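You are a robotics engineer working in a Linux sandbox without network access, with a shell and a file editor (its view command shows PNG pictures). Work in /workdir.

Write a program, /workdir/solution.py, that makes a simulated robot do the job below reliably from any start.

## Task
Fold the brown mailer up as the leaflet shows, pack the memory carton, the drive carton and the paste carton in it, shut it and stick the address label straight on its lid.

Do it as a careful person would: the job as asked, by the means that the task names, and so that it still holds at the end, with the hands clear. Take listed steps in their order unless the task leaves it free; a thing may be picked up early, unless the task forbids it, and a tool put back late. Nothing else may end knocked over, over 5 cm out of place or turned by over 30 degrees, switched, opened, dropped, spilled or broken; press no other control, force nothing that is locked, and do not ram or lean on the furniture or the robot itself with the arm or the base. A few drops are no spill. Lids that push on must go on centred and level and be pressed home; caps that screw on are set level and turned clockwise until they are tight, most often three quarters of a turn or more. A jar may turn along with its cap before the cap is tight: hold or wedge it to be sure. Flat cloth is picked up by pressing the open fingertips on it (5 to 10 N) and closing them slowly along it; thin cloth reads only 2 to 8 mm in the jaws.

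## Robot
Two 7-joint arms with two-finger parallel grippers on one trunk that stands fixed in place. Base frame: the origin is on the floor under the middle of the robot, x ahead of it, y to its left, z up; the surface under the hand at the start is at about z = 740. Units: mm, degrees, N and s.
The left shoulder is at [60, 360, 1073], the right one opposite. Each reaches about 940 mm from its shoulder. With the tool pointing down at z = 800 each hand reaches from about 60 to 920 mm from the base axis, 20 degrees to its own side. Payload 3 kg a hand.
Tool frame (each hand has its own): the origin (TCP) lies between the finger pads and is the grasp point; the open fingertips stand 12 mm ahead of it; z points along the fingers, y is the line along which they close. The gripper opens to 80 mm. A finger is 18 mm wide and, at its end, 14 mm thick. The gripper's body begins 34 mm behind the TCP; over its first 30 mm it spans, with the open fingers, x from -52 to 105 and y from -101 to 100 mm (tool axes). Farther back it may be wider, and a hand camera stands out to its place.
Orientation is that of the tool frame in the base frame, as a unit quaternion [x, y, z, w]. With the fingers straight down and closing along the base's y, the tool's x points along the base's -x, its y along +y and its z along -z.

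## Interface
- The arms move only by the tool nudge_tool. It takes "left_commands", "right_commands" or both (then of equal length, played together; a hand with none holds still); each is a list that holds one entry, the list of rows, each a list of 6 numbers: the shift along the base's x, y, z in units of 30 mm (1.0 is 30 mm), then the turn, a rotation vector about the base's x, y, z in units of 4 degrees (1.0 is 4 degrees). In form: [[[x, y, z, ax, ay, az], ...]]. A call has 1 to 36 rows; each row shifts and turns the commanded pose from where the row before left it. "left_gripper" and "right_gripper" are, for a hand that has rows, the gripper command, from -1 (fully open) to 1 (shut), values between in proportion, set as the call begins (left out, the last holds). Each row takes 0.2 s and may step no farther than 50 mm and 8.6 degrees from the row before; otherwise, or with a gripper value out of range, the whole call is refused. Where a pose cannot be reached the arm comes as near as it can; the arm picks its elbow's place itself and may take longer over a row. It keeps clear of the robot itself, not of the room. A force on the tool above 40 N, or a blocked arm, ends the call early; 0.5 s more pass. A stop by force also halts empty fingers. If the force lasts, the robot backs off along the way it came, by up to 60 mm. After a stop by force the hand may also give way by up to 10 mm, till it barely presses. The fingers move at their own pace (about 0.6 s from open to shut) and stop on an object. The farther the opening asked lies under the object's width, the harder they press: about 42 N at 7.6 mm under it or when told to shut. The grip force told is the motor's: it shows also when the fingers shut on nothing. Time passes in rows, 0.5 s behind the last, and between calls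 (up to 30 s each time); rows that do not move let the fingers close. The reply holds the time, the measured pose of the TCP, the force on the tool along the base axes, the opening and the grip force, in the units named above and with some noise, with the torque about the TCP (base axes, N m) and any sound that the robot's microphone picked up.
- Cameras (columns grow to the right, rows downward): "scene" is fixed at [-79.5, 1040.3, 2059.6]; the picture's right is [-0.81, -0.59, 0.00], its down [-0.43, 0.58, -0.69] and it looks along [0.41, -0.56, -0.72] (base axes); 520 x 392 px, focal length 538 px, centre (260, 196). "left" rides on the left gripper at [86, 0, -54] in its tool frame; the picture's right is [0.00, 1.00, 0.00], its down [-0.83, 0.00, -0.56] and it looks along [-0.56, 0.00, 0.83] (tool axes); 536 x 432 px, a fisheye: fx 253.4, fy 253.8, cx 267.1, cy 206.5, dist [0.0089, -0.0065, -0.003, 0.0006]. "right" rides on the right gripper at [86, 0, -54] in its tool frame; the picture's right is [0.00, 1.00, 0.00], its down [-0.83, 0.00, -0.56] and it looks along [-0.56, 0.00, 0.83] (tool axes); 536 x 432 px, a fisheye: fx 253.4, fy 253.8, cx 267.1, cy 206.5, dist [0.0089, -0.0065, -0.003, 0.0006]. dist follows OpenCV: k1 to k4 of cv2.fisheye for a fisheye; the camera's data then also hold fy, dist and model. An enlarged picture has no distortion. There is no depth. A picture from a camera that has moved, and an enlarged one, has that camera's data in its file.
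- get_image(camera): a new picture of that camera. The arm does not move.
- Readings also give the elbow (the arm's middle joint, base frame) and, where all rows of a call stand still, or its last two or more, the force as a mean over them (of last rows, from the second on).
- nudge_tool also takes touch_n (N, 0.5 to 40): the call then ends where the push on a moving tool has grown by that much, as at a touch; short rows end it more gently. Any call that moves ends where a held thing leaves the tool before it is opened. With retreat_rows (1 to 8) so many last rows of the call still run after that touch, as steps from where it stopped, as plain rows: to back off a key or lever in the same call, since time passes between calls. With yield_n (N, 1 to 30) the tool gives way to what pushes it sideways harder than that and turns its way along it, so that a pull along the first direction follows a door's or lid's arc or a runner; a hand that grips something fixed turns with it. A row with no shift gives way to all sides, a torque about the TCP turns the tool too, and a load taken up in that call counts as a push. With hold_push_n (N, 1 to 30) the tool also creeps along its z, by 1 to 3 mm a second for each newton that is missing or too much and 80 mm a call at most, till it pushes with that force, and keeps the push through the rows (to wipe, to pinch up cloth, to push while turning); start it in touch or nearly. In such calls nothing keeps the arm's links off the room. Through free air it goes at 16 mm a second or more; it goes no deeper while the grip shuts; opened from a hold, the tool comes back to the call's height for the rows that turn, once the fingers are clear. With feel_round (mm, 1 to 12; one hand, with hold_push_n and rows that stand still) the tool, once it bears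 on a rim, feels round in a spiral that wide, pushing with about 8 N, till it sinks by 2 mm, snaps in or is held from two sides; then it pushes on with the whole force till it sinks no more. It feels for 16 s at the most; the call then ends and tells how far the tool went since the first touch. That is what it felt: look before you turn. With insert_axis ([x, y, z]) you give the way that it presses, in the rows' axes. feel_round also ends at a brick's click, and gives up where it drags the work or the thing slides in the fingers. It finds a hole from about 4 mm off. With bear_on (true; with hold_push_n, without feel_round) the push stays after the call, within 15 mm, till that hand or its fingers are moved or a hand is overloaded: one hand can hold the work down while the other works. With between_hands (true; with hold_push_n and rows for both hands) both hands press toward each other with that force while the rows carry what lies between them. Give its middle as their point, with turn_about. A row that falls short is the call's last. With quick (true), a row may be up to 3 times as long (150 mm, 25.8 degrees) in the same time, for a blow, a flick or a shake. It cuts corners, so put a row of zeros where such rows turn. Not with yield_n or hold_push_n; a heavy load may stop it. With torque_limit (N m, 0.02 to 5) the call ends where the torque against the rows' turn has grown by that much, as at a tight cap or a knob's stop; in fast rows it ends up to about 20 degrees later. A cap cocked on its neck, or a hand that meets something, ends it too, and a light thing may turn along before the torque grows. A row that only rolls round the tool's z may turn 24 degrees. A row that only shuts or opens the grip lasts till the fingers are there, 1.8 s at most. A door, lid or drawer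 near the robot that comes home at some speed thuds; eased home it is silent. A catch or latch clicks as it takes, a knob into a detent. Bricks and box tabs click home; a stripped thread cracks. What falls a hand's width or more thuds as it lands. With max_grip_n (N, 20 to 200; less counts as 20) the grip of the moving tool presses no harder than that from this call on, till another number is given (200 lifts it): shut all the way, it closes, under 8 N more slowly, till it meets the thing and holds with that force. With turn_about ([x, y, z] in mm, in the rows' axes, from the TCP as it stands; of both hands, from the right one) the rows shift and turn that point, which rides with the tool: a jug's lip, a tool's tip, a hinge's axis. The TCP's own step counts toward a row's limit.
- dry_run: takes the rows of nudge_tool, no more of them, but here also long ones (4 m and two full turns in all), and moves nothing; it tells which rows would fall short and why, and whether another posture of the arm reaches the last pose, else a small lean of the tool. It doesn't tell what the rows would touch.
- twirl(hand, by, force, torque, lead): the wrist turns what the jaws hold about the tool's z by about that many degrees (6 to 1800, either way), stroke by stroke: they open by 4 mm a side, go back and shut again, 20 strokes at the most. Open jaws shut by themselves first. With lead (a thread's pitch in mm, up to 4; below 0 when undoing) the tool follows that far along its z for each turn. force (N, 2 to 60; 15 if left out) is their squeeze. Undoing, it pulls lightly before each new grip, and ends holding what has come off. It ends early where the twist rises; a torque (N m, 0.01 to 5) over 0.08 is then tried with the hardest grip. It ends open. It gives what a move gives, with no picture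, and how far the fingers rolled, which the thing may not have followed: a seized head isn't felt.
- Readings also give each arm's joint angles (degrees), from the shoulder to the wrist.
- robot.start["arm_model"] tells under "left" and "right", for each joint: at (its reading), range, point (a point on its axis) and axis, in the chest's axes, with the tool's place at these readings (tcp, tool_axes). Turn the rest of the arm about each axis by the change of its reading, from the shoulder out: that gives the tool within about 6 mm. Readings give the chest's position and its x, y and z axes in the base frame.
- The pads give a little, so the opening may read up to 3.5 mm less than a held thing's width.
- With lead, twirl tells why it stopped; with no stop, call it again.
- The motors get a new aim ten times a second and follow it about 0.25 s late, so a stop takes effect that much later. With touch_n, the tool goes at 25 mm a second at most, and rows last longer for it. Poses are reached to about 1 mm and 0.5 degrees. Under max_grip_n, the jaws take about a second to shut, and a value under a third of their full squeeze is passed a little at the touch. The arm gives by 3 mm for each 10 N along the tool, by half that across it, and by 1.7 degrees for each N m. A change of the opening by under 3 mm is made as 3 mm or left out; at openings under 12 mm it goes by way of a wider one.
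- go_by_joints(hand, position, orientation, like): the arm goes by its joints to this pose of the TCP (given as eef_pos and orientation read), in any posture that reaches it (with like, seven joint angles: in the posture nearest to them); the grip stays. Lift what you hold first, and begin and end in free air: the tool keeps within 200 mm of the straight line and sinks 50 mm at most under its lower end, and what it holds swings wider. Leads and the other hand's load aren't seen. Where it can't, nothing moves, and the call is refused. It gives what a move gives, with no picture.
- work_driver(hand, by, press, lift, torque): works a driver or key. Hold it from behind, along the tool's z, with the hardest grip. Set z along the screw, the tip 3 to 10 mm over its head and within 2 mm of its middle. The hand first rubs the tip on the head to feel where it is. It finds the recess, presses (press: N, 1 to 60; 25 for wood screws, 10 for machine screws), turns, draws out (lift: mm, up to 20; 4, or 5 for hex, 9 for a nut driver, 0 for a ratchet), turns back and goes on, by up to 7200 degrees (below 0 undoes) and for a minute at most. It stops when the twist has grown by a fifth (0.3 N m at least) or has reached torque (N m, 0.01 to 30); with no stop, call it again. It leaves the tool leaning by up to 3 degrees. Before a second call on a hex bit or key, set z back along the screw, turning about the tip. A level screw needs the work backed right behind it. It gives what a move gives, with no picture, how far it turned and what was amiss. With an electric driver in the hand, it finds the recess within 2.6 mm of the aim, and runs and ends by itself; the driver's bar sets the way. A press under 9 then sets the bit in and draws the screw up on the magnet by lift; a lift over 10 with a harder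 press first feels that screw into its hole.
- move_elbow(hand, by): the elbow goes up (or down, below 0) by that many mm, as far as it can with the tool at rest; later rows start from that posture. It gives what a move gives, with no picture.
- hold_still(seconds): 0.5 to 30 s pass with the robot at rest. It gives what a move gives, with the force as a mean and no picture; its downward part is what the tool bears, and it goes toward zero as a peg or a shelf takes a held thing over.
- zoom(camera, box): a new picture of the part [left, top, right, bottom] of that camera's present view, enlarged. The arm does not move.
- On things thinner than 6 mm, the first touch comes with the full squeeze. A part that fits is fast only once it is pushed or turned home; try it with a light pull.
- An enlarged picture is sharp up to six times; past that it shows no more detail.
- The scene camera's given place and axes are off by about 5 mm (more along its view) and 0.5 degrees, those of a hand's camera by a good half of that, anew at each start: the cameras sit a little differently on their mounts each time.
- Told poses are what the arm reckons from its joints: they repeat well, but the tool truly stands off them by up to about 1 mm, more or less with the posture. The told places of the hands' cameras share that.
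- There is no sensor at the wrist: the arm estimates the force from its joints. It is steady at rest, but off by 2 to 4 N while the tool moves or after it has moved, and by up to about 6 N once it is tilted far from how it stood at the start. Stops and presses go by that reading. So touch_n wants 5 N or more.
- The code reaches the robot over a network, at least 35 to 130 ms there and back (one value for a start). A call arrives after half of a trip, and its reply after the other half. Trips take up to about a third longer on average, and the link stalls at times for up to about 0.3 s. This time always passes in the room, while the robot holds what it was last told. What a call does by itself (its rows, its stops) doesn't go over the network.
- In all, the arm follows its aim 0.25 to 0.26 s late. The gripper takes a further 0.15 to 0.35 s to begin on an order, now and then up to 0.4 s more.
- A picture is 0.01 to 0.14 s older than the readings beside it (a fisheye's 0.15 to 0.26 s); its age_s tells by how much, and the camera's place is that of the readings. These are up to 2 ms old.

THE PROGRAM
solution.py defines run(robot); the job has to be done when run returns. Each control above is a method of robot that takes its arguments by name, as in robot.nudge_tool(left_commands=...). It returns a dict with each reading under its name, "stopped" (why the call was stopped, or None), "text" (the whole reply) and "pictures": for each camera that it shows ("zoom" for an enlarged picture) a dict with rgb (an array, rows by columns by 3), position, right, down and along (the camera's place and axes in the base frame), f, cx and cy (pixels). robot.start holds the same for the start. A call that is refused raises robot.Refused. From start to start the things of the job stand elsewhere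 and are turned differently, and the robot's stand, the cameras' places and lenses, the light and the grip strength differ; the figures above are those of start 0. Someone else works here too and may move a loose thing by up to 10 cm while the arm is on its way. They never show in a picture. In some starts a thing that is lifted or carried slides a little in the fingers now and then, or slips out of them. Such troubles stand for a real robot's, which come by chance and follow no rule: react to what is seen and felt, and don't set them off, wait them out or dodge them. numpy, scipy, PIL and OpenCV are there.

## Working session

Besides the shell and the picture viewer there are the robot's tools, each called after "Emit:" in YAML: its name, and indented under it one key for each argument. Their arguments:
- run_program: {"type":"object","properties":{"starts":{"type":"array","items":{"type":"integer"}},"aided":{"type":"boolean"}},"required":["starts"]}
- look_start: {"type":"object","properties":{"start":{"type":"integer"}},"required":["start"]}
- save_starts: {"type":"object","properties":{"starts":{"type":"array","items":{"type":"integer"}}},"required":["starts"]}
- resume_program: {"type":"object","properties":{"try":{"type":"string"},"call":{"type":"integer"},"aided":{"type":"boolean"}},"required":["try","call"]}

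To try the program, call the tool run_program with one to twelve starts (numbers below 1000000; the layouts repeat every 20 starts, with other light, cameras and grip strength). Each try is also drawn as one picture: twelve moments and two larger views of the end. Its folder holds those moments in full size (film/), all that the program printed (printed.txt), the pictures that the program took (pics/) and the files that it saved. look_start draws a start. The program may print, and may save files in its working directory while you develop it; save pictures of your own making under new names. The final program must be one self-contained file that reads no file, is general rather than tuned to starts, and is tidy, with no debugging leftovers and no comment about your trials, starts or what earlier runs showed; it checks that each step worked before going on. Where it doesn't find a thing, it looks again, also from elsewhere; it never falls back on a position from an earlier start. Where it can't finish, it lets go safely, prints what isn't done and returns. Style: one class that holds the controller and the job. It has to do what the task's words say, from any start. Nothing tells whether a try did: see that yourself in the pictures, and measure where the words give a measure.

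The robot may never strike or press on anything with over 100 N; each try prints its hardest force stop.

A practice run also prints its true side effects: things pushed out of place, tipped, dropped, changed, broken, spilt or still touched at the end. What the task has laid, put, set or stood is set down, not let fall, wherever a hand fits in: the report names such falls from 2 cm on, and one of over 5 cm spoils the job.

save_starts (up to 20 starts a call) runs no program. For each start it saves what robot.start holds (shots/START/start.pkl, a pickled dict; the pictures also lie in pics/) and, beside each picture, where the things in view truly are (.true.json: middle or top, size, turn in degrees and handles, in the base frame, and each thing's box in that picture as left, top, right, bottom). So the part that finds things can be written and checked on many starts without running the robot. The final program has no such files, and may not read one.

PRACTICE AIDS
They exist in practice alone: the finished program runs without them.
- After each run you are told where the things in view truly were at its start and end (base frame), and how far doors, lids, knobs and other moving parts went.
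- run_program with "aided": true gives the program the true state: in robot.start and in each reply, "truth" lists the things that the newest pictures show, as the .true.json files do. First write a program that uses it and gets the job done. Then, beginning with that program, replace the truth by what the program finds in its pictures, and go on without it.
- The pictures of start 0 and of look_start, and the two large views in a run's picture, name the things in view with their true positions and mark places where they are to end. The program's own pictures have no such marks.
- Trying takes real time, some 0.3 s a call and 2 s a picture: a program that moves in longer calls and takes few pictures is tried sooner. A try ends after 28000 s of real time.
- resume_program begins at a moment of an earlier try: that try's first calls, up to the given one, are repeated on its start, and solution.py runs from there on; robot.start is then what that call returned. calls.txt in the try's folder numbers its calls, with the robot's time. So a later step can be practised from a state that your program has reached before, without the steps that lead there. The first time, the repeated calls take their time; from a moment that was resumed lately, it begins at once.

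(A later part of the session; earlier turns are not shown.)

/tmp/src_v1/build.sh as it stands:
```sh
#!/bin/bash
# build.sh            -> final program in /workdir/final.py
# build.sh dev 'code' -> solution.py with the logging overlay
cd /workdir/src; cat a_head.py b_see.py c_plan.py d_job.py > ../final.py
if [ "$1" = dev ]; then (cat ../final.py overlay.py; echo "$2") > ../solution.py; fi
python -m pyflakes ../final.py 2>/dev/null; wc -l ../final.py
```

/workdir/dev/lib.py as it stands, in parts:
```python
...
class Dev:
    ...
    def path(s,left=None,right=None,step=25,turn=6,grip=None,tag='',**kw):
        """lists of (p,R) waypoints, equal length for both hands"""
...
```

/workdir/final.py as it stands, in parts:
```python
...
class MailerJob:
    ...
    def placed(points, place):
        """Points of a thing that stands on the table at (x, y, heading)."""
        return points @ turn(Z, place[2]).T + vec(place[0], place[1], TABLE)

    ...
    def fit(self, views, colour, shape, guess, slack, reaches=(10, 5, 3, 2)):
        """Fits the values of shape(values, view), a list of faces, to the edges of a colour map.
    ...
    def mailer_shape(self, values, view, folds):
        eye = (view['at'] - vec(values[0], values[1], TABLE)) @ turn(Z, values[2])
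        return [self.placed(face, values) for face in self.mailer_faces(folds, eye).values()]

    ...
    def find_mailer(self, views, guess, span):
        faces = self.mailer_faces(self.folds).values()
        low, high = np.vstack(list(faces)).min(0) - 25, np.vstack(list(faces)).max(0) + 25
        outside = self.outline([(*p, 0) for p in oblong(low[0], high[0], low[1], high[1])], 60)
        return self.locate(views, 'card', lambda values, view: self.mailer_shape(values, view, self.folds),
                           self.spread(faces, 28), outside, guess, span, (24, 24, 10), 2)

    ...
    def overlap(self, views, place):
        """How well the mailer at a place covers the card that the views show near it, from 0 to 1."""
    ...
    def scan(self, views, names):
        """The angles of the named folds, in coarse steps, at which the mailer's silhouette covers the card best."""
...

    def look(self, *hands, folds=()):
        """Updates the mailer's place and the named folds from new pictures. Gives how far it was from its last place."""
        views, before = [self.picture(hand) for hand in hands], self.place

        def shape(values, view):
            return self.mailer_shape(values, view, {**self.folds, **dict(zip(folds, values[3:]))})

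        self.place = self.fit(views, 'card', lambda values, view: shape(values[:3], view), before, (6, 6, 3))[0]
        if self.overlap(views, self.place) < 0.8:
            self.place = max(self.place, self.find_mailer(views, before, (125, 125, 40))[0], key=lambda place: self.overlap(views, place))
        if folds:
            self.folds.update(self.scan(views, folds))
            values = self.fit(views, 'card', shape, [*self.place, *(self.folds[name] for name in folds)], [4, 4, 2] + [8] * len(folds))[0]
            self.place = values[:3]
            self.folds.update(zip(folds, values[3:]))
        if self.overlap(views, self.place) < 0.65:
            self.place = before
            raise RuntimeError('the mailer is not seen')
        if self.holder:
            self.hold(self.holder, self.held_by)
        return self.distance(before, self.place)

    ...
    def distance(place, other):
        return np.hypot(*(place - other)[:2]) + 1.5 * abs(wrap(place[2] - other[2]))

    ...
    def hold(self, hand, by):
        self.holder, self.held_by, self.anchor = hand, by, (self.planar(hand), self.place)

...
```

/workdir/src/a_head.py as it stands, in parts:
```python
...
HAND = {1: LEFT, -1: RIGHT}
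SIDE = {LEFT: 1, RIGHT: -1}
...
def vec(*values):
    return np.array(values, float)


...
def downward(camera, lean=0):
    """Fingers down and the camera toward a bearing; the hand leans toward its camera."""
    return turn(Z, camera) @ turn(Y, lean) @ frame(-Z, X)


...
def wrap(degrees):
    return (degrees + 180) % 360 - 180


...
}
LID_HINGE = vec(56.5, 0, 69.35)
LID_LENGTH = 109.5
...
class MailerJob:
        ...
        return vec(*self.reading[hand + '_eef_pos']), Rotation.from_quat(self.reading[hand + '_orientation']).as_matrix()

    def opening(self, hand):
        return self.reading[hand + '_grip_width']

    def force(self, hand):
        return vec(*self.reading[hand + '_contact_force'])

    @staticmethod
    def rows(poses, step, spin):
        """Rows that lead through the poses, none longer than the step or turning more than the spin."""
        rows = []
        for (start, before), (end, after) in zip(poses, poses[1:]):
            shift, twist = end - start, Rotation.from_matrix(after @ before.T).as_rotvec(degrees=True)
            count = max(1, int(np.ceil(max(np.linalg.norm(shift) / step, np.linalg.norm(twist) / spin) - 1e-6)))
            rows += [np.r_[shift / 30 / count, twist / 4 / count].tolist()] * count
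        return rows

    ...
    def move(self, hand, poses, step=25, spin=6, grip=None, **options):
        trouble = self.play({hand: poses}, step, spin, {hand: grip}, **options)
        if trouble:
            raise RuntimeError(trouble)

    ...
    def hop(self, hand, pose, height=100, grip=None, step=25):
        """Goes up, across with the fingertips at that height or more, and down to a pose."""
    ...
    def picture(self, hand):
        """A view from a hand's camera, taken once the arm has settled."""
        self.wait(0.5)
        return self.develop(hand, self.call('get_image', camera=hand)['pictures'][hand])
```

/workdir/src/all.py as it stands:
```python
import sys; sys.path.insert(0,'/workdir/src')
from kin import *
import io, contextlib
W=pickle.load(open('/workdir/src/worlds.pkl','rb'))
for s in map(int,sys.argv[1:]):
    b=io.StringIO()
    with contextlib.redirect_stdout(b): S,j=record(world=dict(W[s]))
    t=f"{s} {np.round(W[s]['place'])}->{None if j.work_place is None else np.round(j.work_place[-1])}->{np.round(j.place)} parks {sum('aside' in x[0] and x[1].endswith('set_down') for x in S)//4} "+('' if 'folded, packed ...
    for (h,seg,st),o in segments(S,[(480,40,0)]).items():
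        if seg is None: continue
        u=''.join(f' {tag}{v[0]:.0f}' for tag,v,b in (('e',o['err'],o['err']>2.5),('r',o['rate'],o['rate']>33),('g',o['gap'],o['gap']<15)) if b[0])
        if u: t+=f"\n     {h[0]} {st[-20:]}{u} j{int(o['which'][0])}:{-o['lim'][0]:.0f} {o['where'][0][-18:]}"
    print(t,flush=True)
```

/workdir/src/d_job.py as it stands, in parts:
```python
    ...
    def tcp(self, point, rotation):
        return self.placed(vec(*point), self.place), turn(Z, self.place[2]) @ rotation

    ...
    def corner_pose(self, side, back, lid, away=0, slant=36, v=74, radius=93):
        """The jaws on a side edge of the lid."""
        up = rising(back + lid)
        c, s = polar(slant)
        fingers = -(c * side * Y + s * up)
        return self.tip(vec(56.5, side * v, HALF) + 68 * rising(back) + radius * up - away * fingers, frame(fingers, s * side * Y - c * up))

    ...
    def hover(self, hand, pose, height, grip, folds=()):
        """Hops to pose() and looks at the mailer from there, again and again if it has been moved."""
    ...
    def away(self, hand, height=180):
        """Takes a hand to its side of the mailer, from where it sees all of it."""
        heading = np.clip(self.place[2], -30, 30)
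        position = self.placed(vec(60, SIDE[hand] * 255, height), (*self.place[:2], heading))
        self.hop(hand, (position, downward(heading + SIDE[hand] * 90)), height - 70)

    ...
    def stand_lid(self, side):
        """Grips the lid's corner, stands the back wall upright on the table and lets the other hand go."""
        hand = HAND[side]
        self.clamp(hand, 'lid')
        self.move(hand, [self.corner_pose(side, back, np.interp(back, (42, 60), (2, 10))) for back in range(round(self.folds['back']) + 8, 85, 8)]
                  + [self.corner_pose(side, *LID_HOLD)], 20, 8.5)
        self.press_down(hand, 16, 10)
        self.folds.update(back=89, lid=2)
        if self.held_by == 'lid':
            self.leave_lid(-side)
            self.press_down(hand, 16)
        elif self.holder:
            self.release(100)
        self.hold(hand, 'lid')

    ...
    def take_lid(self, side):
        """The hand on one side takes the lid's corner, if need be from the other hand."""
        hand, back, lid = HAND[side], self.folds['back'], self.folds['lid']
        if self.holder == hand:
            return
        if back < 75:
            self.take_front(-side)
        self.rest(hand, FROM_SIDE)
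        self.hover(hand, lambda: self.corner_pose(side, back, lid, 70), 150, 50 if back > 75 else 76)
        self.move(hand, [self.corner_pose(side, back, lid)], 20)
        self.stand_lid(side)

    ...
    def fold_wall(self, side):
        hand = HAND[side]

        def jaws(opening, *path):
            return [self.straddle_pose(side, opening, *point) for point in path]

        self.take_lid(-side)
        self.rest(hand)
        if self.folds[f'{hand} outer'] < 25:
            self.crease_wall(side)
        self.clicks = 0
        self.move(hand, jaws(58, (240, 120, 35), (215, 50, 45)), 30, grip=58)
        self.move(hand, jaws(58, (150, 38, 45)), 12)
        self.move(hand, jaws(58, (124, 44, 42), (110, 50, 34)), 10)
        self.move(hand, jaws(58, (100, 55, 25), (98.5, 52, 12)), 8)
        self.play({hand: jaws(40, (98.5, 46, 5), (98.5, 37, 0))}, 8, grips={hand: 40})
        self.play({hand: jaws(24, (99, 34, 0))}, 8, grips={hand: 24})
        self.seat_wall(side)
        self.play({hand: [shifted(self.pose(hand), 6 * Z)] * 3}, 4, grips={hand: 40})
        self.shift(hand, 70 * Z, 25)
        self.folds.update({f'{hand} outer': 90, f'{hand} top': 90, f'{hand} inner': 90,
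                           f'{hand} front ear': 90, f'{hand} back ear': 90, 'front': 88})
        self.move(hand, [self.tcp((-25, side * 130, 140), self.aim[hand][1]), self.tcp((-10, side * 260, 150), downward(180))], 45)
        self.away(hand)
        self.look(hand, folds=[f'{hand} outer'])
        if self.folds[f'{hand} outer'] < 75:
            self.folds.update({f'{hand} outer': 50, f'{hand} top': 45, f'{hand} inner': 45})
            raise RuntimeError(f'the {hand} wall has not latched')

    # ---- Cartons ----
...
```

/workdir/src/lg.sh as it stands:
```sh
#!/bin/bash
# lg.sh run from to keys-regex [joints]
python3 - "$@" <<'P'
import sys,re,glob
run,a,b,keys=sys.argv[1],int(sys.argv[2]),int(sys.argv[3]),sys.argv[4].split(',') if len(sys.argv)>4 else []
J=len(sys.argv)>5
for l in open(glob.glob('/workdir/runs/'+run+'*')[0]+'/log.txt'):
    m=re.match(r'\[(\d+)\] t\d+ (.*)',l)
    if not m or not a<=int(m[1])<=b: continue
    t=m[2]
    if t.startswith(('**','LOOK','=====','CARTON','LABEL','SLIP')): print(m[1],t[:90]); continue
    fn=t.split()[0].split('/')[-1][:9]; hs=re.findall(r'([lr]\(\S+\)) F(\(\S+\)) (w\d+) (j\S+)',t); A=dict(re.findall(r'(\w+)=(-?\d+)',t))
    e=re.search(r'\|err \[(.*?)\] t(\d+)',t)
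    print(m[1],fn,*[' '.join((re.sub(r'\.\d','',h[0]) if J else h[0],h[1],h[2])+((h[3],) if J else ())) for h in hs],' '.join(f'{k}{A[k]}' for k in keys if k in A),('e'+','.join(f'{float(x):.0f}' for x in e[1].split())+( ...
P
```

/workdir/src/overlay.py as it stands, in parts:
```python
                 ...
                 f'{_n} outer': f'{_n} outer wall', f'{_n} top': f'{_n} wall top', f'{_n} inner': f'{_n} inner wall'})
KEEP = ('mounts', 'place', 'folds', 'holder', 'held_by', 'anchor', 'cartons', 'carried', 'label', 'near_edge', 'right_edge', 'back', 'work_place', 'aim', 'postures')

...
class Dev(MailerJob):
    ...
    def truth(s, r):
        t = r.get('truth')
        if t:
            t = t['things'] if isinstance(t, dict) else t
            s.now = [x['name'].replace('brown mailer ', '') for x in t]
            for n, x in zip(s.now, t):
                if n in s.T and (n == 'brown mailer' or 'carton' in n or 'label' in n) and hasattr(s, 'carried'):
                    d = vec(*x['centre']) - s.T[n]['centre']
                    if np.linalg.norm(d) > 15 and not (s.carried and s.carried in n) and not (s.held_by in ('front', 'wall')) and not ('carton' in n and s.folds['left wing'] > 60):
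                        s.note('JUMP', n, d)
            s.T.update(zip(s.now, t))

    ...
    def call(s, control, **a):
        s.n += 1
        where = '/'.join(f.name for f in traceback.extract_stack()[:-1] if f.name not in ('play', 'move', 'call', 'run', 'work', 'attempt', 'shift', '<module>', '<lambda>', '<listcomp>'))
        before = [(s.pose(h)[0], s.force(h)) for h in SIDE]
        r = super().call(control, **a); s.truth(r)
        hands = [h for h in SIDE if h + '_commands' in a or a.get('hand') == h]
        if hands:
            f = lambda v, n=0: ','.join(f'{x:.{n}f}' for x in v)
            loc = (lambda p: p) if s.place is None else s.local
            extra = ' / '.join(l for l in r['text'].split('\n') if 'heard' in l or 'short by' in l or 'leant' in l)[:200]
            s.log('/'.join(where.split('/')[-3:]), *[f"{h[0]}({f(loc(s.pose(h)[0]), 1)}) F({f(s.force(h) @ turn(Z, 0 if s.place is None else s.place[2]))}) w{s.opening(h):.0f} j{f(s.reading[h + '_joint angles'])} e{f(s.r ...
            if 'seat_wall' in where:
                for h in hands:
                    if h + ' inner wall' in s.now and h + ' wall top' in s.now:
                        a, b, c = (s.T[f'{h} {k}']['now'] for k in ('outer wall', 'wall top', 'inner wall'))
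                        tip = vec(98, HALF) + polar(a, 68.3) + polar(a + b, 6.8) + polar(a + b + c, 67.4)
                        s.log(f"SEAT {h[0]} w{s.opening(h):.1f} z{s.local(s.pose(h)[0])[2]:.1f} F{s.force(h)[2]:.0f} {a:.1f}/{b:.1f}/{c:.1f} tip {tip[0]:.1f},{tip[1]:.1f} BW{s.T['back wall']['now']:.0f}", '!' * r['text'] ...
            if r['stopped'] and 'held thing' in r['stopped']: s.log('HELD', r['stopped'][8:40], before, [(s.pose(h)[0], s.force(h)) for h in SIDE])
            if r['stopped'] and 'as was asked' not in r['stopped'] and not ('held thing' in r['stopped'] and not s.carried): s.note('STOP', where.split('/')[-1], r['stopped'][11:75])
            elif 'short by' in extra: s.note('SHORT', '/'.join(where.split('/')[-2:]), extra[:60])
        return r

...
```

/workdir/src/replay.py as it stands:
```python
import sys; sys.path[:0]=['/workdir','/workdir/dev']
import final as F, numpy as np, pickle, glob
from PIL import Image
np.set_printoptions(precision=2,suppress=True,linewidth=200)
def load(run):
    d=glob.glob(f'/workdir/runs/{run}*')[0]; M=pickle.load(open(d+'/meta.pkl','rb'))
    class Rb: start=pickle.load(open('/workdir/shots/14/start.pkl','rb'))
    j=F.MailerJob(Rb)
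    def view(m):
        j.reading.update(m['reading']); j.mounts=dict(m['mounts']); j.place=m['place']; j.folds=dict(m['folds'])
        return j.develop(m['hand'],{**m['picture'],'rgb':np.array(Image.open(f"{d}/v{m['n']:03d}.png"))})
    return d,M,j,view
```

View /tmp/o.png

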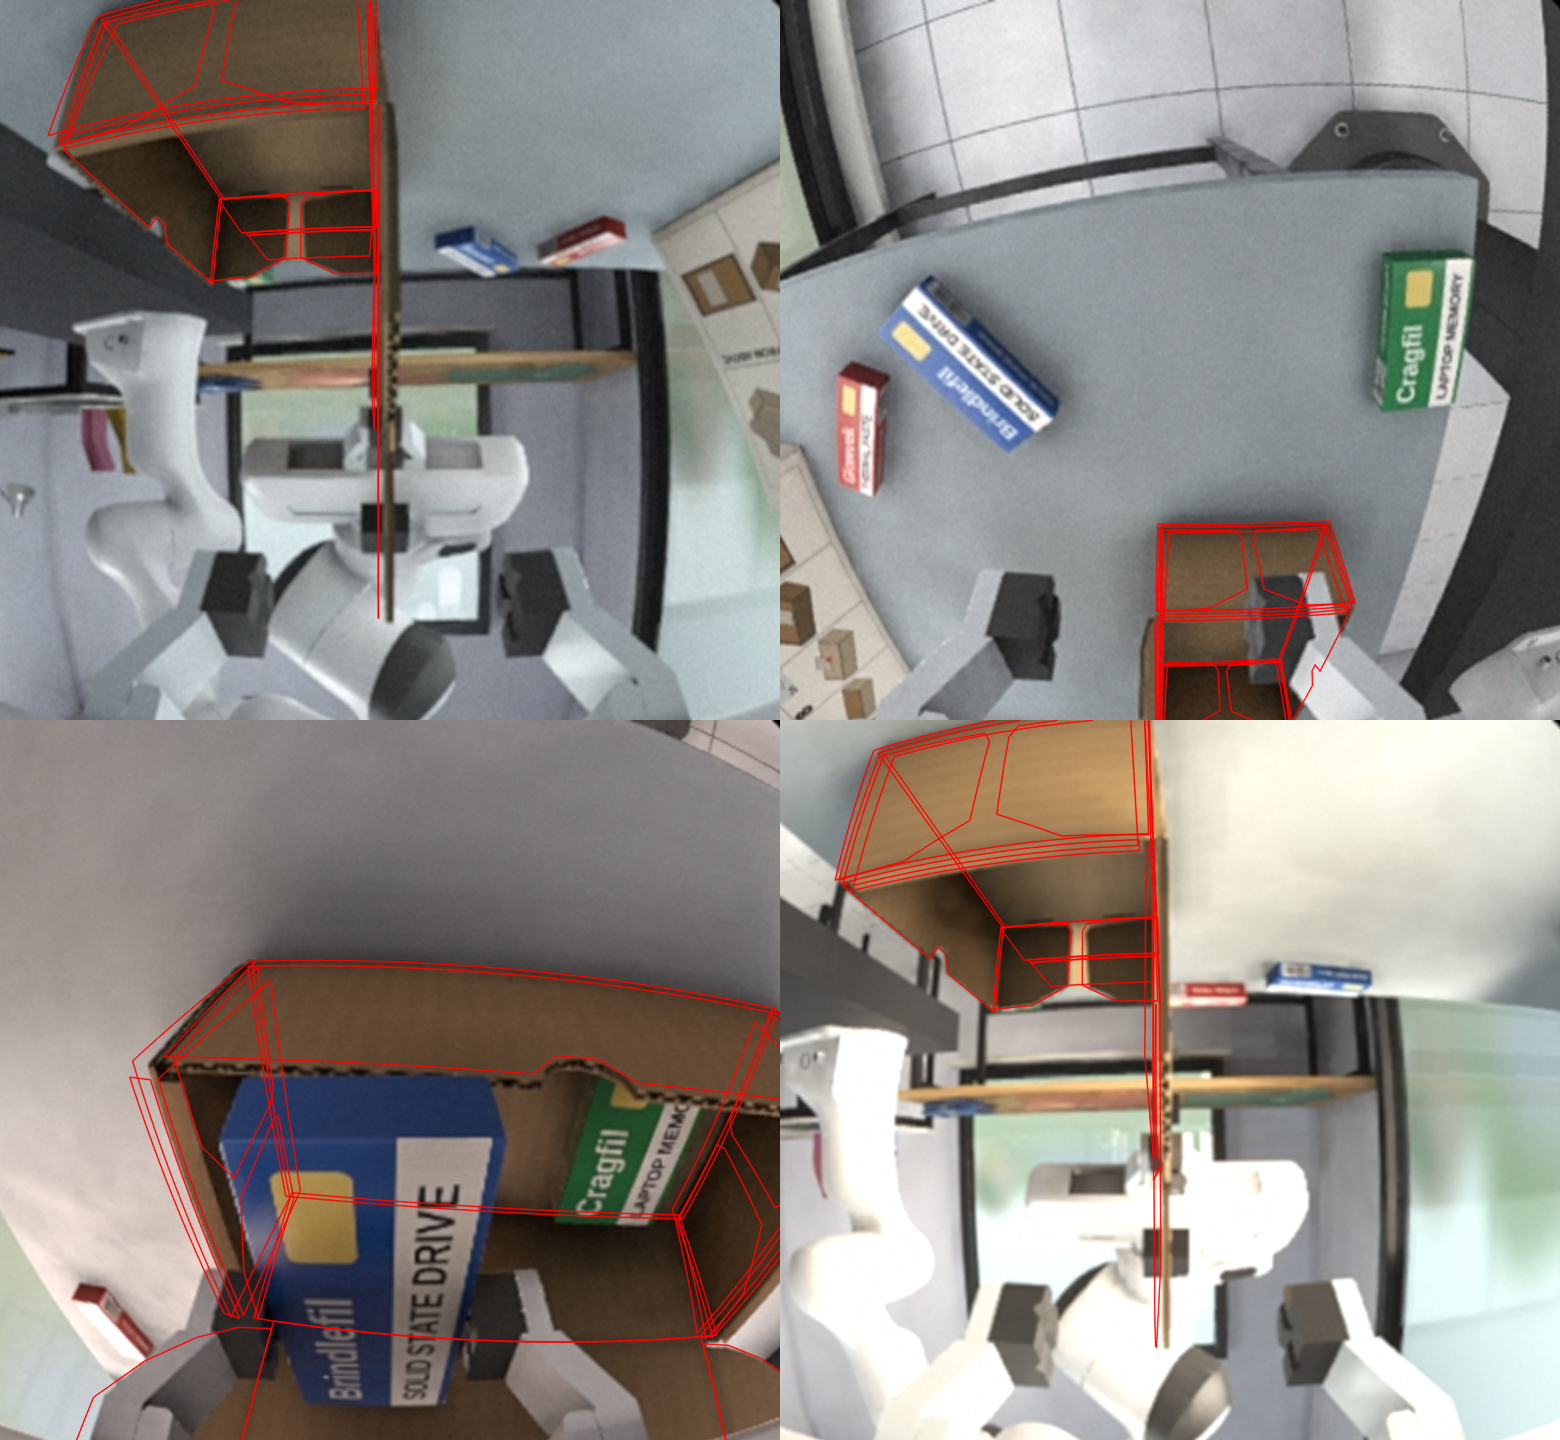

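```bash
cd /workdir; python3 - <<'E'
p='src/b_see.py'; s=open(p).read()
a=s.index("    def look(self"); b=s.index("    @staticmethod\n    def distance")
s=s[:a]+'''    def refine(self, views, slack, folds=()):
        """Fits the mailer's place and the named folds; the raised lid and its flaps may be a little off meanwhile."""
        names = [*folds, *(name for name in LOOSE if name not in folds and self.folds['back'] > 25)]
        values = self.fit(views, 'card', lambda values, view: self.mailer_shape(values, view, {**self.folds, **dict(zip(names, values[3:]))}),
                          [*self.place, *(self.folds[name] for name in names)],
                          [slack, slack, slack / 2] + [8 if name in folds else LOOSE[name] for name in names])[0]
        self.place = values[:3]
        self.folds.update(zip(folds, values[3:]))

    def look(self, *hands, folds=()):
        """Updates the mailer's place and the named folds from new pictures. Gives how far it was from its last place."""
        views, before = [self.picture(hand) for hand in hands], self.place
        self.refine(views, 6)
        if self.overlap(views, self.place) < 0.8:
            self.place = max(self.place, self.find_mailer(views, before, (125, 125, 40))[0], key=lambda place: self.overlap(views, place))
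        if folds:
            self.folds.update(self.scan(views, folds))
            self.refine(views, 4, folds)
        if self.overlap(views, self.place) < 0.65:
            self.place = before
            raise RuntimeError('the mailer is not seen')
        if self.holder:
            self.hold(self.holder, self.held_by)
        return self.distance(before, self.place)

'''+s[b:]
open(p,'w').write(s)
p='src/a_head.py'; s=open(p).read()
s=s.replace("LID_HINGE = ","LOOSE = {'back': 2, 'lid': 5, 'tuck': 5, 'left wing': 6, 'right wing': 6}\nLID_HINGE = ")
open(p,'w').write(s)
E
src/build.sh
cat > /tmp/lk.py <<'E'
import sys; sys.path.insert(0,'/workdir/src')
from replay import *
from final import *
import glob, time, collections
np.set_printoptions(precision=1)
stat=collections.defaultdict(list)
for r in sys.argv[2:]:
    d,M,j,view=load(r); groups=[]
    for m in M:
        if 'look' not in m['by']: continue
        if groups and m['n']-groups[-1][-1]['n']==2 and m['hand']!=groups[-1][-1]['hand'] and len(groups[-1])==1: groups[-1].append(m)
        else: groups.append([m])
    for g in groups:
        m=g[-1]
        if m['folds']['back']<25: continue
        t=m['truth']['brown mailer']; tp=vec(*t['centre'][:2],wrap(t['yaw']+90)); V=[view(x) for x in g]
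        for h in HAND.values():
            if j.folds[h+' outer']>75: j.folds[h+' outer']=90
        by=[b for b in m['by'] if b not in('look','picture','<listcomp>','logged','attempt','develop')]
        res=[]
        for loose in ({},dict(F.LOOSE)):
            keep=F.LOOSE; F.LOOSE=loose; j.place=m['place']; t0=time.time(); j.refine(V,6); res.append(j.place-tp); F.LOOSE=keep
        stat[by[-1] if by[-1]!='hover' else by[-2]+'/hover',''.join(x['hand'][0] for x in g)].append(np.r_[m['place']-tp,res[0],res[1],time.time()-t0])
for k,v in stat.items():
    v=np.abs(v); print(k,len(v),'prior',v[:,:3].max(0),'| plain',v[:,3:6].mean(0),v[:,3:6].max(0),'| loose',v[:,6:9].mean(0),v[:,6:9].max(0),f'{v[:,9].mean():.1f}s')
E
python3 /tmp/lk.py x 076_start14{0,1,8,9} 076_start15{1,3,8} 081
```

```text
1614 ../final.py
('lift_flap/hover', 'l') 7 prior [2.1 2.  0.4] | plain [0.6 0.8 0.4] [1.5 1.6 0.8] | loose [0.6 0.8 0.4] [1.6 1.6 0.8] 0.1s
('fold_wall', 'l') 8 prior [6.5 2.  0.6] | plain [3.6 1.1 1. ] [9.  2.5 2.3] | loose [3.8 1.3 1.1] [7.  2.5 2.7] 0.1s
('take_lid/hover', 'l') 7 prior [4.6 2.7 2.2] | plain [4.7 4.4 1. ] [12.4  9.8  2. ] | loose [2.3 1.8 1. ] [9.1 6.6 2.4] 0.1s
('lift_flap/hover', 'r') 8 prior [5.  7.1 1. ] | plain [0.6 1.  0.5] [1.5 1.8 0.8] | loose [0.6 1.  0.5] [1.6 1.9 0.8] 0.1s
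('fold_wall', 'r') 7 prior [3.8 2.4 0.7] | plain [6.7 1.9 4.2] [8.2 3.4 5.1] | loose [5.4 2.  3.3] [7.2 3.3 4.7] 0.1s
('pack', 'lr') 21 prior [1.8 4.5 0.8] | plain [0.8 1.9 0.4] [2.2 3.  1. ] | loose [0.8 1.9 0.5] [1.8 3.  1. ] 0.1s
('pack', 'r') 21 prior [2.2 3.3 1. ] | plain [0.8 1.5 0.7] [2.4 3.1 1.8] | loose [0.8 1.7 0.5] [1.5 3.8 1.2] 0.1s
('carry_box/hover', 'r') 7 prior [2.2 5.8 1.5] | plain [0.3 2.5 0.5] [0.7 4.4 0.9] | loose [0.4 2.5 0.5] [0.8 4.5 0.9] 0.1s
('fold_wing/hover', 'r') 7 prior [0.6 1.5 0.3] | plain [1.  2.2 0.3] [2.2 3.2 0.5] | loose [0.9 2.3 0.2] [2.2 3.2 0.5] 0.1s
('fold_wing', 'lr') 14 prior [1.4 2.8 0.6] | plain [2.2 1.1 0.6] [4.9 2.1 2. ] | loose [1.2 1.1 0.4] [2.3 1.9 1. ] 0.1s
('fold_wing/hover', 'l') 7 prior [4.1 2.5 0.7] | plain [1.2 0.6 0.4] [2.3 1.3 1.3] | loose [0.9 0.6 0.4] [2.1 1.2 1.5] 0.1s
('shut_lid', 'r') 7 prior [51.4 26.5 12.5] | plain [16.   8.7  4.1] [51.9 26.8 12.4] | loose [15.5  8.6  4. ] [51.7 24.4 12.5] 0.1s
('recover', 'lr') 14 prior [3.1 2.1 1.6] | plain [0.9 0.5 0.3] [3.1 1.1 0.6] | loose [0.7 0.5 0.3] [2.4 1.1 0.6] 0.1s
('recover', 'r') 1 prior [1.9 0.4 0.1] | plain [0.8 0.7 0.8] [0.8 0.7 0.8] | loose [0.5 0.7 0.6] [0.5 0.7 0.6] 0.1s
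('recover', 'l') 1 prior [0. 0. 0.] | plain [9.5 0.6 0.8] [9.5 0.6 0.8] | loose [8.2 0.7 1.2] [8.2 0.7 1.2] 0.1s
('stick_label', 'r') 2 prior [0.6 1.2 0.4] | plain [0.4 1.6 0.3] [0.6 2.1 0.4] | loose [0.4 1.6 0.2] [0.6 2.1 0.4] 0.1s
('check_label', 'r') 1 prior [0.6 2.9 0.2] | plain [1.7 1.7 0.5] [1.7 1.7 0.5] | loose [0.3 1.9 0.5] [0.3 1.9 0.5] 0.1s
```

```bash
cd /workdir; python3 - <<'E'
p='src/d_job.py'; s=open(p).read()
s=s.replace("""        self.move(hand, [self.tcp((-25, side * 130, 140), self.aim[hand][1]), self.tcp((-10, side * 260, 150), downward(180))], 45)
        self.away(hand)
        self.look(hand, folds=[f'{hand} outer'])
        if self.folds[f'{hand} outer'] < 75:
            self.folds.update({f'{hand} outer': 50, f'{hand} top': 45, f'{hand} inner': 45})
            raise RuntimeError(f'the {hand} wall has not latched')
""","""        self.move(hand, [self.tcp((-25, side * 130, 140), self.aim[hand][1]), self.tcp((-10, side * 240, 150), downward(180))], 45)
        if self.clicks < 2:
            self.folds.update({f'{hand} outer': 60, f'{hand} top': 55, f'{hand} inner': 55})
            raise RuntimeError(f'the {hand} wall has not latched')
        self.look(hand, folds=[f'{hand} outer'])
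        if self.folds[f'{hand} outer'] < 70:
            raise RuntimeError(f'the {hand} wall has sprung open')
        self.folds[f'{hand} outer'] = 90
""")
s=s.replace("""        self.hover(hand, lambda: self.corner_pose(side, back, lid, 70), 150, 50 if back > 75 else 76)
""","""        if self.held_by == 'lid':
            self.hop(hand, self.corner_pose(side, back, lid, 70), 150, 50)
        else:
            self.hover(hand, lambda: self.corner_pose(side, back, lid, 70), 150, 50 if back > 75 else 76)
""")
open(p,'w').write(s)
E
src/lg.sh 076_start151 228 285 LOW,LWT,LIW,BW,e | cut -c1-110
```

```text
228 fold_wall l(-5.5,74.2,71.0) (1,3,3) w58 LOW90 LWT88 LIW10 e4,-1,-0 
229 fold_wall l(-5.6,79.5,50.7) (1,1,3) w40 LOW90 LWT93 LIW45 e4,1,-0 
230 fold_wall l(-5.2,88.0,47.3) (2,-0,4) w22 LOW90 LWT93 LIW67 e4,1,-0 
231 seat_wall l(-5.8,93.7,48.1) (2,-3,6) w14 LOW89 LWT77 LIW94 e4,-1,-0 
231 SEAT   
232 push l(-5.9,92.8,48.0) (-2,0,28) w14 LOW90 LWT74 LIW97 e4,-1,-0 
232 SEAT   
233 seat_wall l(-6.1,93.9,48.7) (3,1,0) w30 LOW89 LWT71 LIW90 e4,-1,-0 
233 SEAT   
234 push l(-5.6,93.2,39.0) (0,2,13) w30 LOW90 LWT89 LIW75 e4,-1,-0 
234 SEAT   
235 seat_wall l(-5.8,93.1,42.3) (-1,1,-1) w26 LOW89 LWT82 LIW83 e4,-1,-0 
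235 SEAT   
236 seat_wall l(-6.7,95.4,44.4) (1,1,1) w9 LOW90 LWT69 LIW111 e4,-1,-0 
236 SEAT   
237 push l(-6.7,95.0,44.3) (-4,7,30) w9 LOW90 LWT70 LIW110 e4,-1,-0 
237 SEAT   
238 seat_wall l(-6.4,94.3,41.1) (0,2,2) w13 LOW90 LWT70 LIW105 e4,-1,-0 
238 SEAT   
238 ** STOP seat_wall row 3 (left hand): the force on the tool passed its limit at 40 
239 push l(-6.0,93.2,40.7) (-4,7,28) w14 LOW90 LWT70 LIW105 e4,-1,-0 
239 SEAT   
240 seat_wall l(-6.1,93.7,40.9) (-1,2,0) w30 LOW90 LWT70 LIW105 e4,-1,-0 
240 SEAT   
241 push l(-6.1,92.7,40.7) (-1,5,27) w30 LOW90 LWT70 LIW105 e4,-1,-0 
241 SEAT   
242 seat_wall l(-6.4,94.1,44.7) (1,-1,0) w26 LOW89 LWT69 LIW95 e4,-3,-0 
242 SEAT   
243 seat_wall l(-6.4,96.0,44.3) (-0,1,-0) w9 LOW90 LWT69 LIW111 e4,-1,-0 
243 SEAT   
244 push l(-6.4,95.3,43.3) (-3,9,30) w9 LOW90 LWT69 LIW111 e4,-1,-0 
244 SEAT   
245 seat_wall l(-6.1,94.2,40.9) (-1,1,2) w14 LOW90 LWT72 LIW102 e4,-1,-0 
245 SEAT   
245 ** STOP seat_wall row 2 (left hand): the force on the tool passed its limit at 40 
246 push l(-6.5,93.1,40.5) (-3,5,28) w19 LOW90 LWT72 LIW102 e4,-1,-0 
246 SEAT   
247 seat_wall l(-6.4,92.6,40.7) (-0,1,2) w30 LOW89 LWT74 LIW89 e4,-1,-0 
247 SEAT   
248 push l(-6.2,91.4,38.6) (0,2,24) w30 LOW89 LWT90 LIW72 e4,-1,-0 
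248 SEAT   
249 seat_wall l(-6.2,93.0,41.6) (1,2,1) w26 LOW89 LWT78 LIW86 e4,-1,-0 
249 SEAT   
250 seat_wall l(-5.6,96.1,44.4) (0,2,-0) w11 LOW90 LWT70 LIW107 e4,-2,-0 
250 SEAT   
251 push l(-5.7,95.7,40.9) (-1,4,27) w11 LOW90 LWT70 LIW108 e4,-2,-0 
251 SEAT   
252 seat_wall l(-5.9,95.8,41.4) (-2,1,1) w30 LOW90 LWT70 LIW107 e4,-1,-0 
252 SEAT   
253 push l(-5.7,94.6,40.6) (-2,4,25) w30 LOW90 LWT70 LIW107 e4,-1,-0 
253 SEAT   
254 seat_wall l(-5.8,95.1,44.0) (0,2,0) w26 LOW89 LWT69 LIW97 e4,-2,-0 
254 SEAT   
255 fold_wall l(-5.9,96.0,49.4) (-1,1,-0) w41 LOW88 LWT68 LIW87 e4,-2,-0 
256 fold_wall l(-6.1,95.8,119.2) (2,2,-0) w40 LOW52 LWT50 LIW63 e6,-2,-0 
257 fold_wall l(-10.3,261.1,149.5) (0,0,0) w40 LOW52 LWT50 LIW63 BW83 e6,-2,-0 
258 hop l(60.4,255.2,179.3) (1,2,0) w40 LWT50 LIW63 BW83 e6,-2,-0 
260 LOOK ('left',) [0.82, 0.91] moved 5.3 err [ 6.8 -1.1  2.8] left outer 50/52
260 ** PLACE [ 6.8 -1.1  2.8]
260 ** FAIL fold the left wall the left wall has not latched
261 let_go l(67.3,253.4,179.1) (1,1,1) w66 LWT50 LIW63 BW83 e0,0,0 
262 let_go l(67.3,253.0,259.9) (0,2,1) w66 BW83 e0,0,0 
263 rest l(61.4,297.8,299.8) (1,1,1) w66 BW83 e0,0,0 
264 swing l(58.5,320.0,310.2) (1,1,-0) w66 BW83 e0,0,0 
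265 hop l(59.2,255.4,229.9) (1,1,-0) w66 BW82 e0,0,0 
267 LOOK ('left',) [0.94, 0.94] moved 10.6 err [ 9.5 -0.6  0.8]
267 ** PLACE [ 9.5 -0.6  0.8]
268 rest l(58.0,298.4,300.2) (1,1,-0) w66 BW82 e0,1,0 
269 swing l(58.2,319.8,310.3) (1,1,-2) w66 BW82 e0,1,0 
270 fold_wall l(-5.5,203.8,79.4) (0,3,2) w58 LOW52 LWT50 LIW63 e0,1,0 
271 fold_wall l(-5.7,139.6,67.5) (1,3,2) w58 LOW52 LWT50 LIW63 e0,1,0 
272 fold_wall l(-5.9,94.2,76.1) (-1,4,0) w58 LOW74 LWT50 LIW63 e1,1,0 
273 fold_wall l(-5.8,73.7,70.1) (1,2,1) w58 LOW88 LWT50 LIW63 e1,2,0 
274 fold_wall l(-5.8,80.3,49.8) (1,2,1) w40 LOW88 LWT65 LIW78 BW82 e1,2,0 
275 fold_wall l(-6.0,87.4,46.5) (1,-0,0) w24 LOW89 LWT69 LIW91 e1,1,0 
276 seat_wall l(-5.8,95.1,45.8) (1,-2,4) w10 LOW90 LWT70 LIW108 e1,-1,0 
276 SEAT   
277 push l(-5.8,95.3,45.5) (1,0,0) w10 LOW90 LWT72 LIW108 e1,0,0 
277 SEAT   
278 seat_wall l(-5.8,95.3,45.5) (1,1,-0) w30 LOW90 LWT72 LIW107 e1,0,0 
278 SEAT   
279 push l(-6.1,93.6,39.8) (-0,3,22) w30 LOW90 LWT80 LIW99 e1,0,0 CLICKCLICK
279 SEAT   
280 seat_wall l(-5.5,95.0,43.6) (1,1,-0) w26 LOW90 LWT80 LIW99 e-3,0,0 
280 SEAT   
281 fold_wall l(-5.2,96.7,49.1) (1,0,1) w40 LOW90 LWT80 LIW99 e-3,0,0 
282 fold_wall l(-5.4,96.9,119.0) (0,2,0) w40 LOW90 LWT80 LIW99 e-4,0,0 
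283 fold_wall l(-10.8,261.1,149.3) (0,-0,2) w40 LWT80 BW88 e-5,0,0 
284 hop l(60.3,256.2,179.2) (1,2,0) w40 BW88 e-5,0,0 
```

```bash
cd /workdir; python3 - <<'E'
p='src/d_job.py'; s=open(p).read()
s=s.replace("{f'{hand} outer': 60, f'{hand} top': 55, f'{hand} inner': 55}","{f'{hand} outer': 52, f'{hand} top': 50, f'{hand} inner': 60}")
s=s.replace("position = self.placed(vec(60, SIDE[hand] * 255, height), (*self.place[:2], heading))","position = self.placed(vec(60 if self.folds['back'] < 25 else -25, SIDE[hand] * 255, height), (*self.place[:2], heading))")
open(p,'w').write(s)
p='src/overlay.py'; s=open(p).read()
s=s.replace("'!' * r['text'].count('click')","'!' * r['text'].count('click')").replace("'aim', 'postures')","'aim', 'postures', 'packing')")
s=s.replace("and not ('carton' in n and s.folds['left wing'] > 60)","and not ('carton' in n and (s.folds['left wing'] > 60 or s.packing and s.packing in n))")
open(p,'w').write(s)
E
src/build.sh dev 'Dev.override=False'; python3 src/all.py 3 5 18 1 8 2>&1 | cut -c1-110
```

```text
1619 ../final.py
3 [384.  80. -30.]->[410. -30.   0.]->[490.  10.   5.] parks 2 
5 [457.   0.  23.]->[410. -20.   0.]->[480.  10.   0.] parks 3 
18 [386. 242.   2.]->[400. 100.  -5.]->[470.  10.   0.] parks 3 
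1 [388. 141.  -3.]->[450.  30.   5.]->[500.  10.   5.] parks 2 
8 [ 343. -110.   -1.]->[ 420. -100.   -0.]->[500. -70.   5.] parks 2 
```

Emit:
run_program:
  starts: [160,162,163,165,166,167,168,169,173,174,177,178]
  aided: true

```text
start 160: the program ran to its end; ended at 960 s after 619 calls; force stops 0; side effects: none; picture: runs/082_start160/film.png
truly, at the start (base frame, mm): brown mailer middle [460.0, 102.0, 741.0], turned -86.0 degrees; memory carton middle [522.0, -199.0, 748.0], turned -25.0 degrees; brown mailer inside top [464.0, 103.0, 743.0], turned -86.0 degrees; drive carton middle [653.0, -192.0, 748.0], turned -8.0 degrees; paste carton middle [651.0, -66.0, 748.0], turned -176.0 degrees; address label middle [608.0, 362.0, 815.0], turned -102.0 degrees; brown mailer left back ear middle [541.0, 228.0, 741.0], turned to 0.0 degrees (shut 90.0, open 0.0); label feeder middle [648.0, 354.0, 777.0], turned -102.0 degrees; brown mailer left lid wing middle [631.0, 226.0, 741.0], turned to 0.0 degrees (shut 90.0, open 0.0); brown mailer left outer wall middle [451.0, 235.0, 741.0], turned to -0.0 degrees (shut 90.0, open 0.0); brown mailer left wall top middle [448.0, 272.0, 741.0], turned to 0.0 degrees (shut 90.0, open 0.0); brown mailer left inner wall middle [446.0, 309.0, 741.0], turned to 0.0 degrees (shut 90.0, open 0.0); brown mailer right inner wall middle [473.0, -104.0, 741.0], turned to 0.0 degrees (shut 90.0, open 0.0); brown mailer back wall middle [550.0, 108.0, 741.0], turned to -0.0 degrees (shut 90.0, open 0.0); brown mailer right wall top middle [471.0, -67.0, 741.0], turned to 0.0 degrees (shut 90.0, open 0.0); brown mailer lid middle [639.0, 114.0, 741.0], turned to -0.0 degrees (shut 90.0, open 0.0)
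truly, at the end (base frame, mm): memory carton middle [633.0, 56.0, 751.0], turned -179.0 degrees; paste carton middle [633.0, 2.0, 751.0], turned -177.0 degrees; address label middle [608.0, 362.0, 815.0], turned -102.0 degrees; label feeder middle [648.0, 354.0, 777.0], turned -102.0 degrees; brown mailer left lid wing middle [632.0, 88.0, 820.0], turned to 90.2 degrees (shut 90.0, open 0.0); brown mailer left wall top middle [636.0, 97.0, 810.0], turned to 88.4 degrees (shut 90.0, open 0.0); brown mailer right lid wing middle [638.0, -86.0, 820.0], turned to 88.4 degrees (shut 90.0, open 0.0); brown mailer right wall top middle [643.0, -93.0, 810.0], turned to 88.7 degrees (shut 90.0, open 0.0); red wireless card middle [679.0, 562.0, 753.0], turned -90.0 degrees; brown mailer right front ear middle [612.0, -94.0, 774.0], turned to 89.5 degrees (shut 90.0, open 0.0); brown mailer left outer wall middle [636.0, 100.0, 776.0], turned to 89.6 degrees (shut 90.0, open 0.0); brown mailer right outer wall middle [643.0, -97.0, 776.0], turned to 89.6 degrees (shut 90.0, open 0.0); brown mailer left inner wall middle [637.0, 93.0, 776.0], turned to 91.0 degrees (shut 90.0, open 0.0); brown mailer right inner wall middle [643.0, -90.0, 776.0], turned to 90.7 degrees (shut 90.0, open 0.0); brown mailer tuck flap middle [574.0, 0.0, 871.0], turned to 34.6 degrees (shut 90.0, open 0.0); card rest middle [682.0, 602.0, 745.0], turned -90.0 degrees
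truly, parts that move: brown mailer left back ear turns from 90 (shut) to 0 (open) degrees: 0 at the start, -0.1 to 148.8 on the way, 89.5 at the end; brown mailer left lid wing turns from 90 (shut) to 0 (open) degrees: 0 at the start, -1 to 162.2 on the way, 90.2 at the end; brown mailer left outer wall turns from 90 (shut) to 0 (open) degrees: -0 at the start, -1.4 to 90.5 on the way, 89.6 at the end; brown mailer left wall top turns from 90 (shut) to 0 (open) degrees: 0 at the start, -0.5 to 98 on the way, 88.4 at the end; brown mailer left inner wall turns from 90 (shut) to 0 (open) degrees: 0 at the start, -0.4 to 109.8 on the way, 91 at the end; brown mailer right inner wall turns from 90 (shut) to 0 (open) degrees: 0 at the start, 0 to 106.8 on the way, 90.7 at the end; brown mailer back wall turns from 90 (shut) to 0 (open) degrees: -0 at the start, -0 to 91.1 on the way, 90.8 at the end; brown mailer right wall top turns from 90 (shut) to 0 (open) degrees: 0 at the start, 0 to 99.7 on the way, 88.7 at the end
619 calls, 11 notes

start 162: the program ran to its end; ended at 942 s after 590 calls; force stops 0; side effects: none; picture: runs/082_start162/film.png
truly, at the start (base frame, mm): brown mailer middle [508.0, 29.0, 741.0], turned -102.0 degrees; memory carton middle [393.0, -290.0, 748.0], turned 100.0 degrees; brown mailer inside top [512.0, 29.0, 743.0], turned -102.0 degrees; drive carton middle [588.0, -252.0, 748.0], turned -115.0 degrees; paste carton middle [729.0, -265.0, 748.0], turned 0.0 degrees; address label middle [668.0, 284.0, 815.0], turned -120.0 degrees; brown mailer left outer wall middle [535.0, 159.0, 741.0], turned to -0.0 degrees (shut 90.0, open 0.0); brown mailer right inner wall middle [467.0, -173.0, 741.0],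 turned to 0.0 degrees (shut 90.0, open 0.0); brown mailer left wall top middle [543.0, 196.0, 741.0], turned to 0.0 degrees (shut 90.0, open 0.0); brown mailer left front ear middle [445.0, 165.0, 741.0], turned to -0.0 degrees (shut 90.0, open 0.0); brown mailer right wall top middle [474.0, -137.0, 741.0], turned to 0.0 degrees (shut 90.0, open 0.0); brown mailer left back ear middle [620.0, 129.0, 741.0], turned to 0.0 degrees (shut 90.0, open 0.0); brown mailer left inner wall middle [550.0, 232.0, 741.0], turned to 0.0 degrees (shut 90.0, open 0.0); brown mailer front wall middle [420.0, 48.0, 741.0], turned to 0.0 degrees (shut 90.0, open 0.0); brown mailer right outer wall middle [482.0, -100.0, 741.0], turned to -0.0 degrees (shut 90.0, open 0.0); brown mailer back wall middle [597.0, 11.0, 741.0], turned to -0.0 degrees (shut 90.0, open 0.0)
truly, at the end (base frame, mm): address label middle [492.0, -10.0, 809.0], turned -83.0 degrees; brown mailer lid middle [489.0, 9.0, 807.0], turned to 91.4 degrees (shut 90.0, open 0.0); brown mailer left wall top middle [478.0, 104.0, 810.0], turned to 87.3 degrees (shut 90.0, open 0.0); brown mailer right wall top middle [499.0, -86.0, 810.0], turned to 84.9 degrees (shut 90.0, open 0.0); brown mailer front wall middle [432.0, 3.0, 775.0], turned to 89.4 degrees (shut 90.0, open 0.0); brown mailer tuck flap middle [435.0, 3.0, 774.0], turned to 88.2 degrees (shut 90.0, open 0.0); brown mailer left outer wall middle [478.0, 107.0, 776.0], turned to 89.6 degrees (shut 90.0, open 0.0); brown mailer left lid wing middle [481.0, 96.0, 782.0], turned to 89.2 degrees (shut 90.0, open 0.0); brown mailer right lid wing middle [500.0, -78.0, 782.0], turned to 89.1 degrees (shut 90.0, open 0.0); brown mailer left inner wall middle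 [479.0, 100.0, 776.0], turned to 92.1 degrees (shut 90.0, open 0.0); brown mailer right inner wall middle [499.0, -82.0, 777.0], turned to 94.5 degrees (shut 90.0, open 0.0); brown mailer right outer wall middle [499.0, -89.0, 776.0], turned to 89.6 degrees (shut 90.0, open 0.0); brown mailer back wall middle [544.0, 15.0, 776.0], turned to 90.9 degrees (shut 90.0, open 0.0); label feeder middle [703.0, 263.0, 777.0], turned -120.0 degrees; blue memory module middle [622.0, 455.0, 753.0], turned -90.0 degrees; red wireless card middle [679.0, 462.0, 753.0], turned -90.0 degrees
truly, parts that move: brown mailer left outer wall turns from 90 (shut) to 0 (open) degrees: -0 at the start, -1.2 to 90.5 on the way, 89.6 at the end; brown mailer right inner wall turns from 90 (shut) to 0 (open) degrees: 0 at the start, 0 to 136.9 on the way, 94.5 at the end; brown mailer left wall top turns from 90 (shut) to 0 (open) degrees: 0 at the start, -0.5 to 92 on the way, 87.3 at the end; brown mailer left front ear turns from 90 (shut) to 0 (open) degrees: -0 at the start, -14.7 to 152.8 on the way, 89.5 at the end; brown mailer right wall top turns from 90 (shut) to 0 (open) degrees: 0 at the start, 0 to 88.7 on the way, 84.9 at the end; brown mailer left back ear turns from 90 (shut) to 0 (open) degrees: 0 at the start, 0 to 149.6 on the way, 89.5 at the end; brown mailer left inner wall turns from 90 (shut) to 0 (open) degrees: 0 at the start, 0 to 137.1 on the way, 92.1 at the end; brown mailer front wall turns from 90 (shut) to 0 (open) degrees: 0 at the start, 0 to 151.4 on the way, 89.4 at the end
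590 calls, 5 notes

start 163: the program ran to its end; ended at 912 s after 569 calls; force stops 0; side effects: none; picture: runs/082_start163/film.png
truly, at the start (base frame, mm): brown mailer middle [383.0, 79.0, 741.0], turned -120.0 degrees; memory carton middle [406.0, -164.0, 748.0], turned 23.0 degrees; brown mailer inside top [386.0, 77.0, 743.0], turned -120.0 degrees; drive carton middle [551.0, -176.0, 748.0], turned 10.0 degrees; paste carton middle [672.0, -208.0, 748.0], turned 113.0 degrees; address label middle [485.0, 377.0, 815.0], turned -118.0 degrees; brown mailer left wall top middle [467.0, 227.0, 741.0], turned to 0.0 degrees (shut 90.0, open 0.0); brown mailer left inner wall middle [485.0, 259.0, 741.0], turned to 0.0 degrees (shut 90.0, open 0.0); brown mailer left outer wall middle [448.0, 194.0, 741.0], turned to -0.0 degrees (shut 90.0, open 0.0); label feeder middle [521.0, 359.0, 777.0], turned -118.0 degrees; brown mailer left back ear middle [520.0, 139.0, 741.0], turned to 0.0 degrees (shut 90.0, open 0.0); brown mailer left front ear middle [365.0, 228.0, 741.0], turned to -0.0 degrees (shut 90.0, open 0.0); brown mailer left lid wing middle [594.0, 88.0, 741.0], turned to 0.0 degrees (shut 90.0, open 0.0); brown mailer back wall middle [462.0, 34.0, 741.0], turned to -0.0 degrees (shut 90.0, open 0.0); brown mailer front wall middle [304.0, 124.0, 741.0], turned to 0.0 degrees (shut 90.0, open 0.0); brown mailer right lid wing middle [483.0, -107.0, 741.0], turned to 0.0 degrees (shut 90.0, open 0.0)
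truly, at the end (base frame, mm): address label middle [482.0, -10.0, 809.0], turned -84.0 degrees; brown mailer lid middle [483.0, 10.0, 807.0], turned to 91.5 degrees (shut 90.0, open 0.0); brown mailer left wall top middle [472.0, 105.0, 810.0], turned to 86.8 degrees (shut 90.0, open 0.0); brown mailer right wall top middle [493.0, -85.0, 810.0], turned to 89.2 degrees (shut 90.0, open 0.0); brown mailer front wall middle [426.0, 4.0, 775.0], turned to 89.4 degrees (shut 90.0, open 0.0); brown mailer left outer wall middle [471.0, 108.0, 776.0], turned to 89.6 degrees (shut 90.0, open 0.0); brown mailer right lid wing middle [494.0, -77.0, 782.0], turned to 89.1 degrees (shut 90.0, open 0.0); brown mailer left lid wing middle [474.0, 97.0, 782.0], turned to 89.2 degrees (shut 90.0, open 0.0); brown mailer left inner wall middle [472.0, 101.0, 776.0], turned to 92.5 degrees (shut 90.0, open 0.0); brown mailer right inner wall middle [493.0, -81.0, 776.0], turned to 90.2 degrees (shut 90.0, open 0.0); brown mailer right outer wall middle [493.0, -88.0, 776.0], turned to 89.6 degrees (shut 90.0, open 0.0); brown mailer back wall middle [538.0, 16.0, 776.0], turned to 90.9 degrees (shut 90.0, open 0.0); label feeder middle [525.0, 359.0, 777.0], turned -118.0 degrees; leaflet middle [845.0, 39.0, 873.0], turned -95.0 degrees; blue memory module middle [572.0, 505.0, 753.0], turned -90.0 degrees; red wireless card middle [629.0, 512.0, 753.0], turned -90.0 degrees
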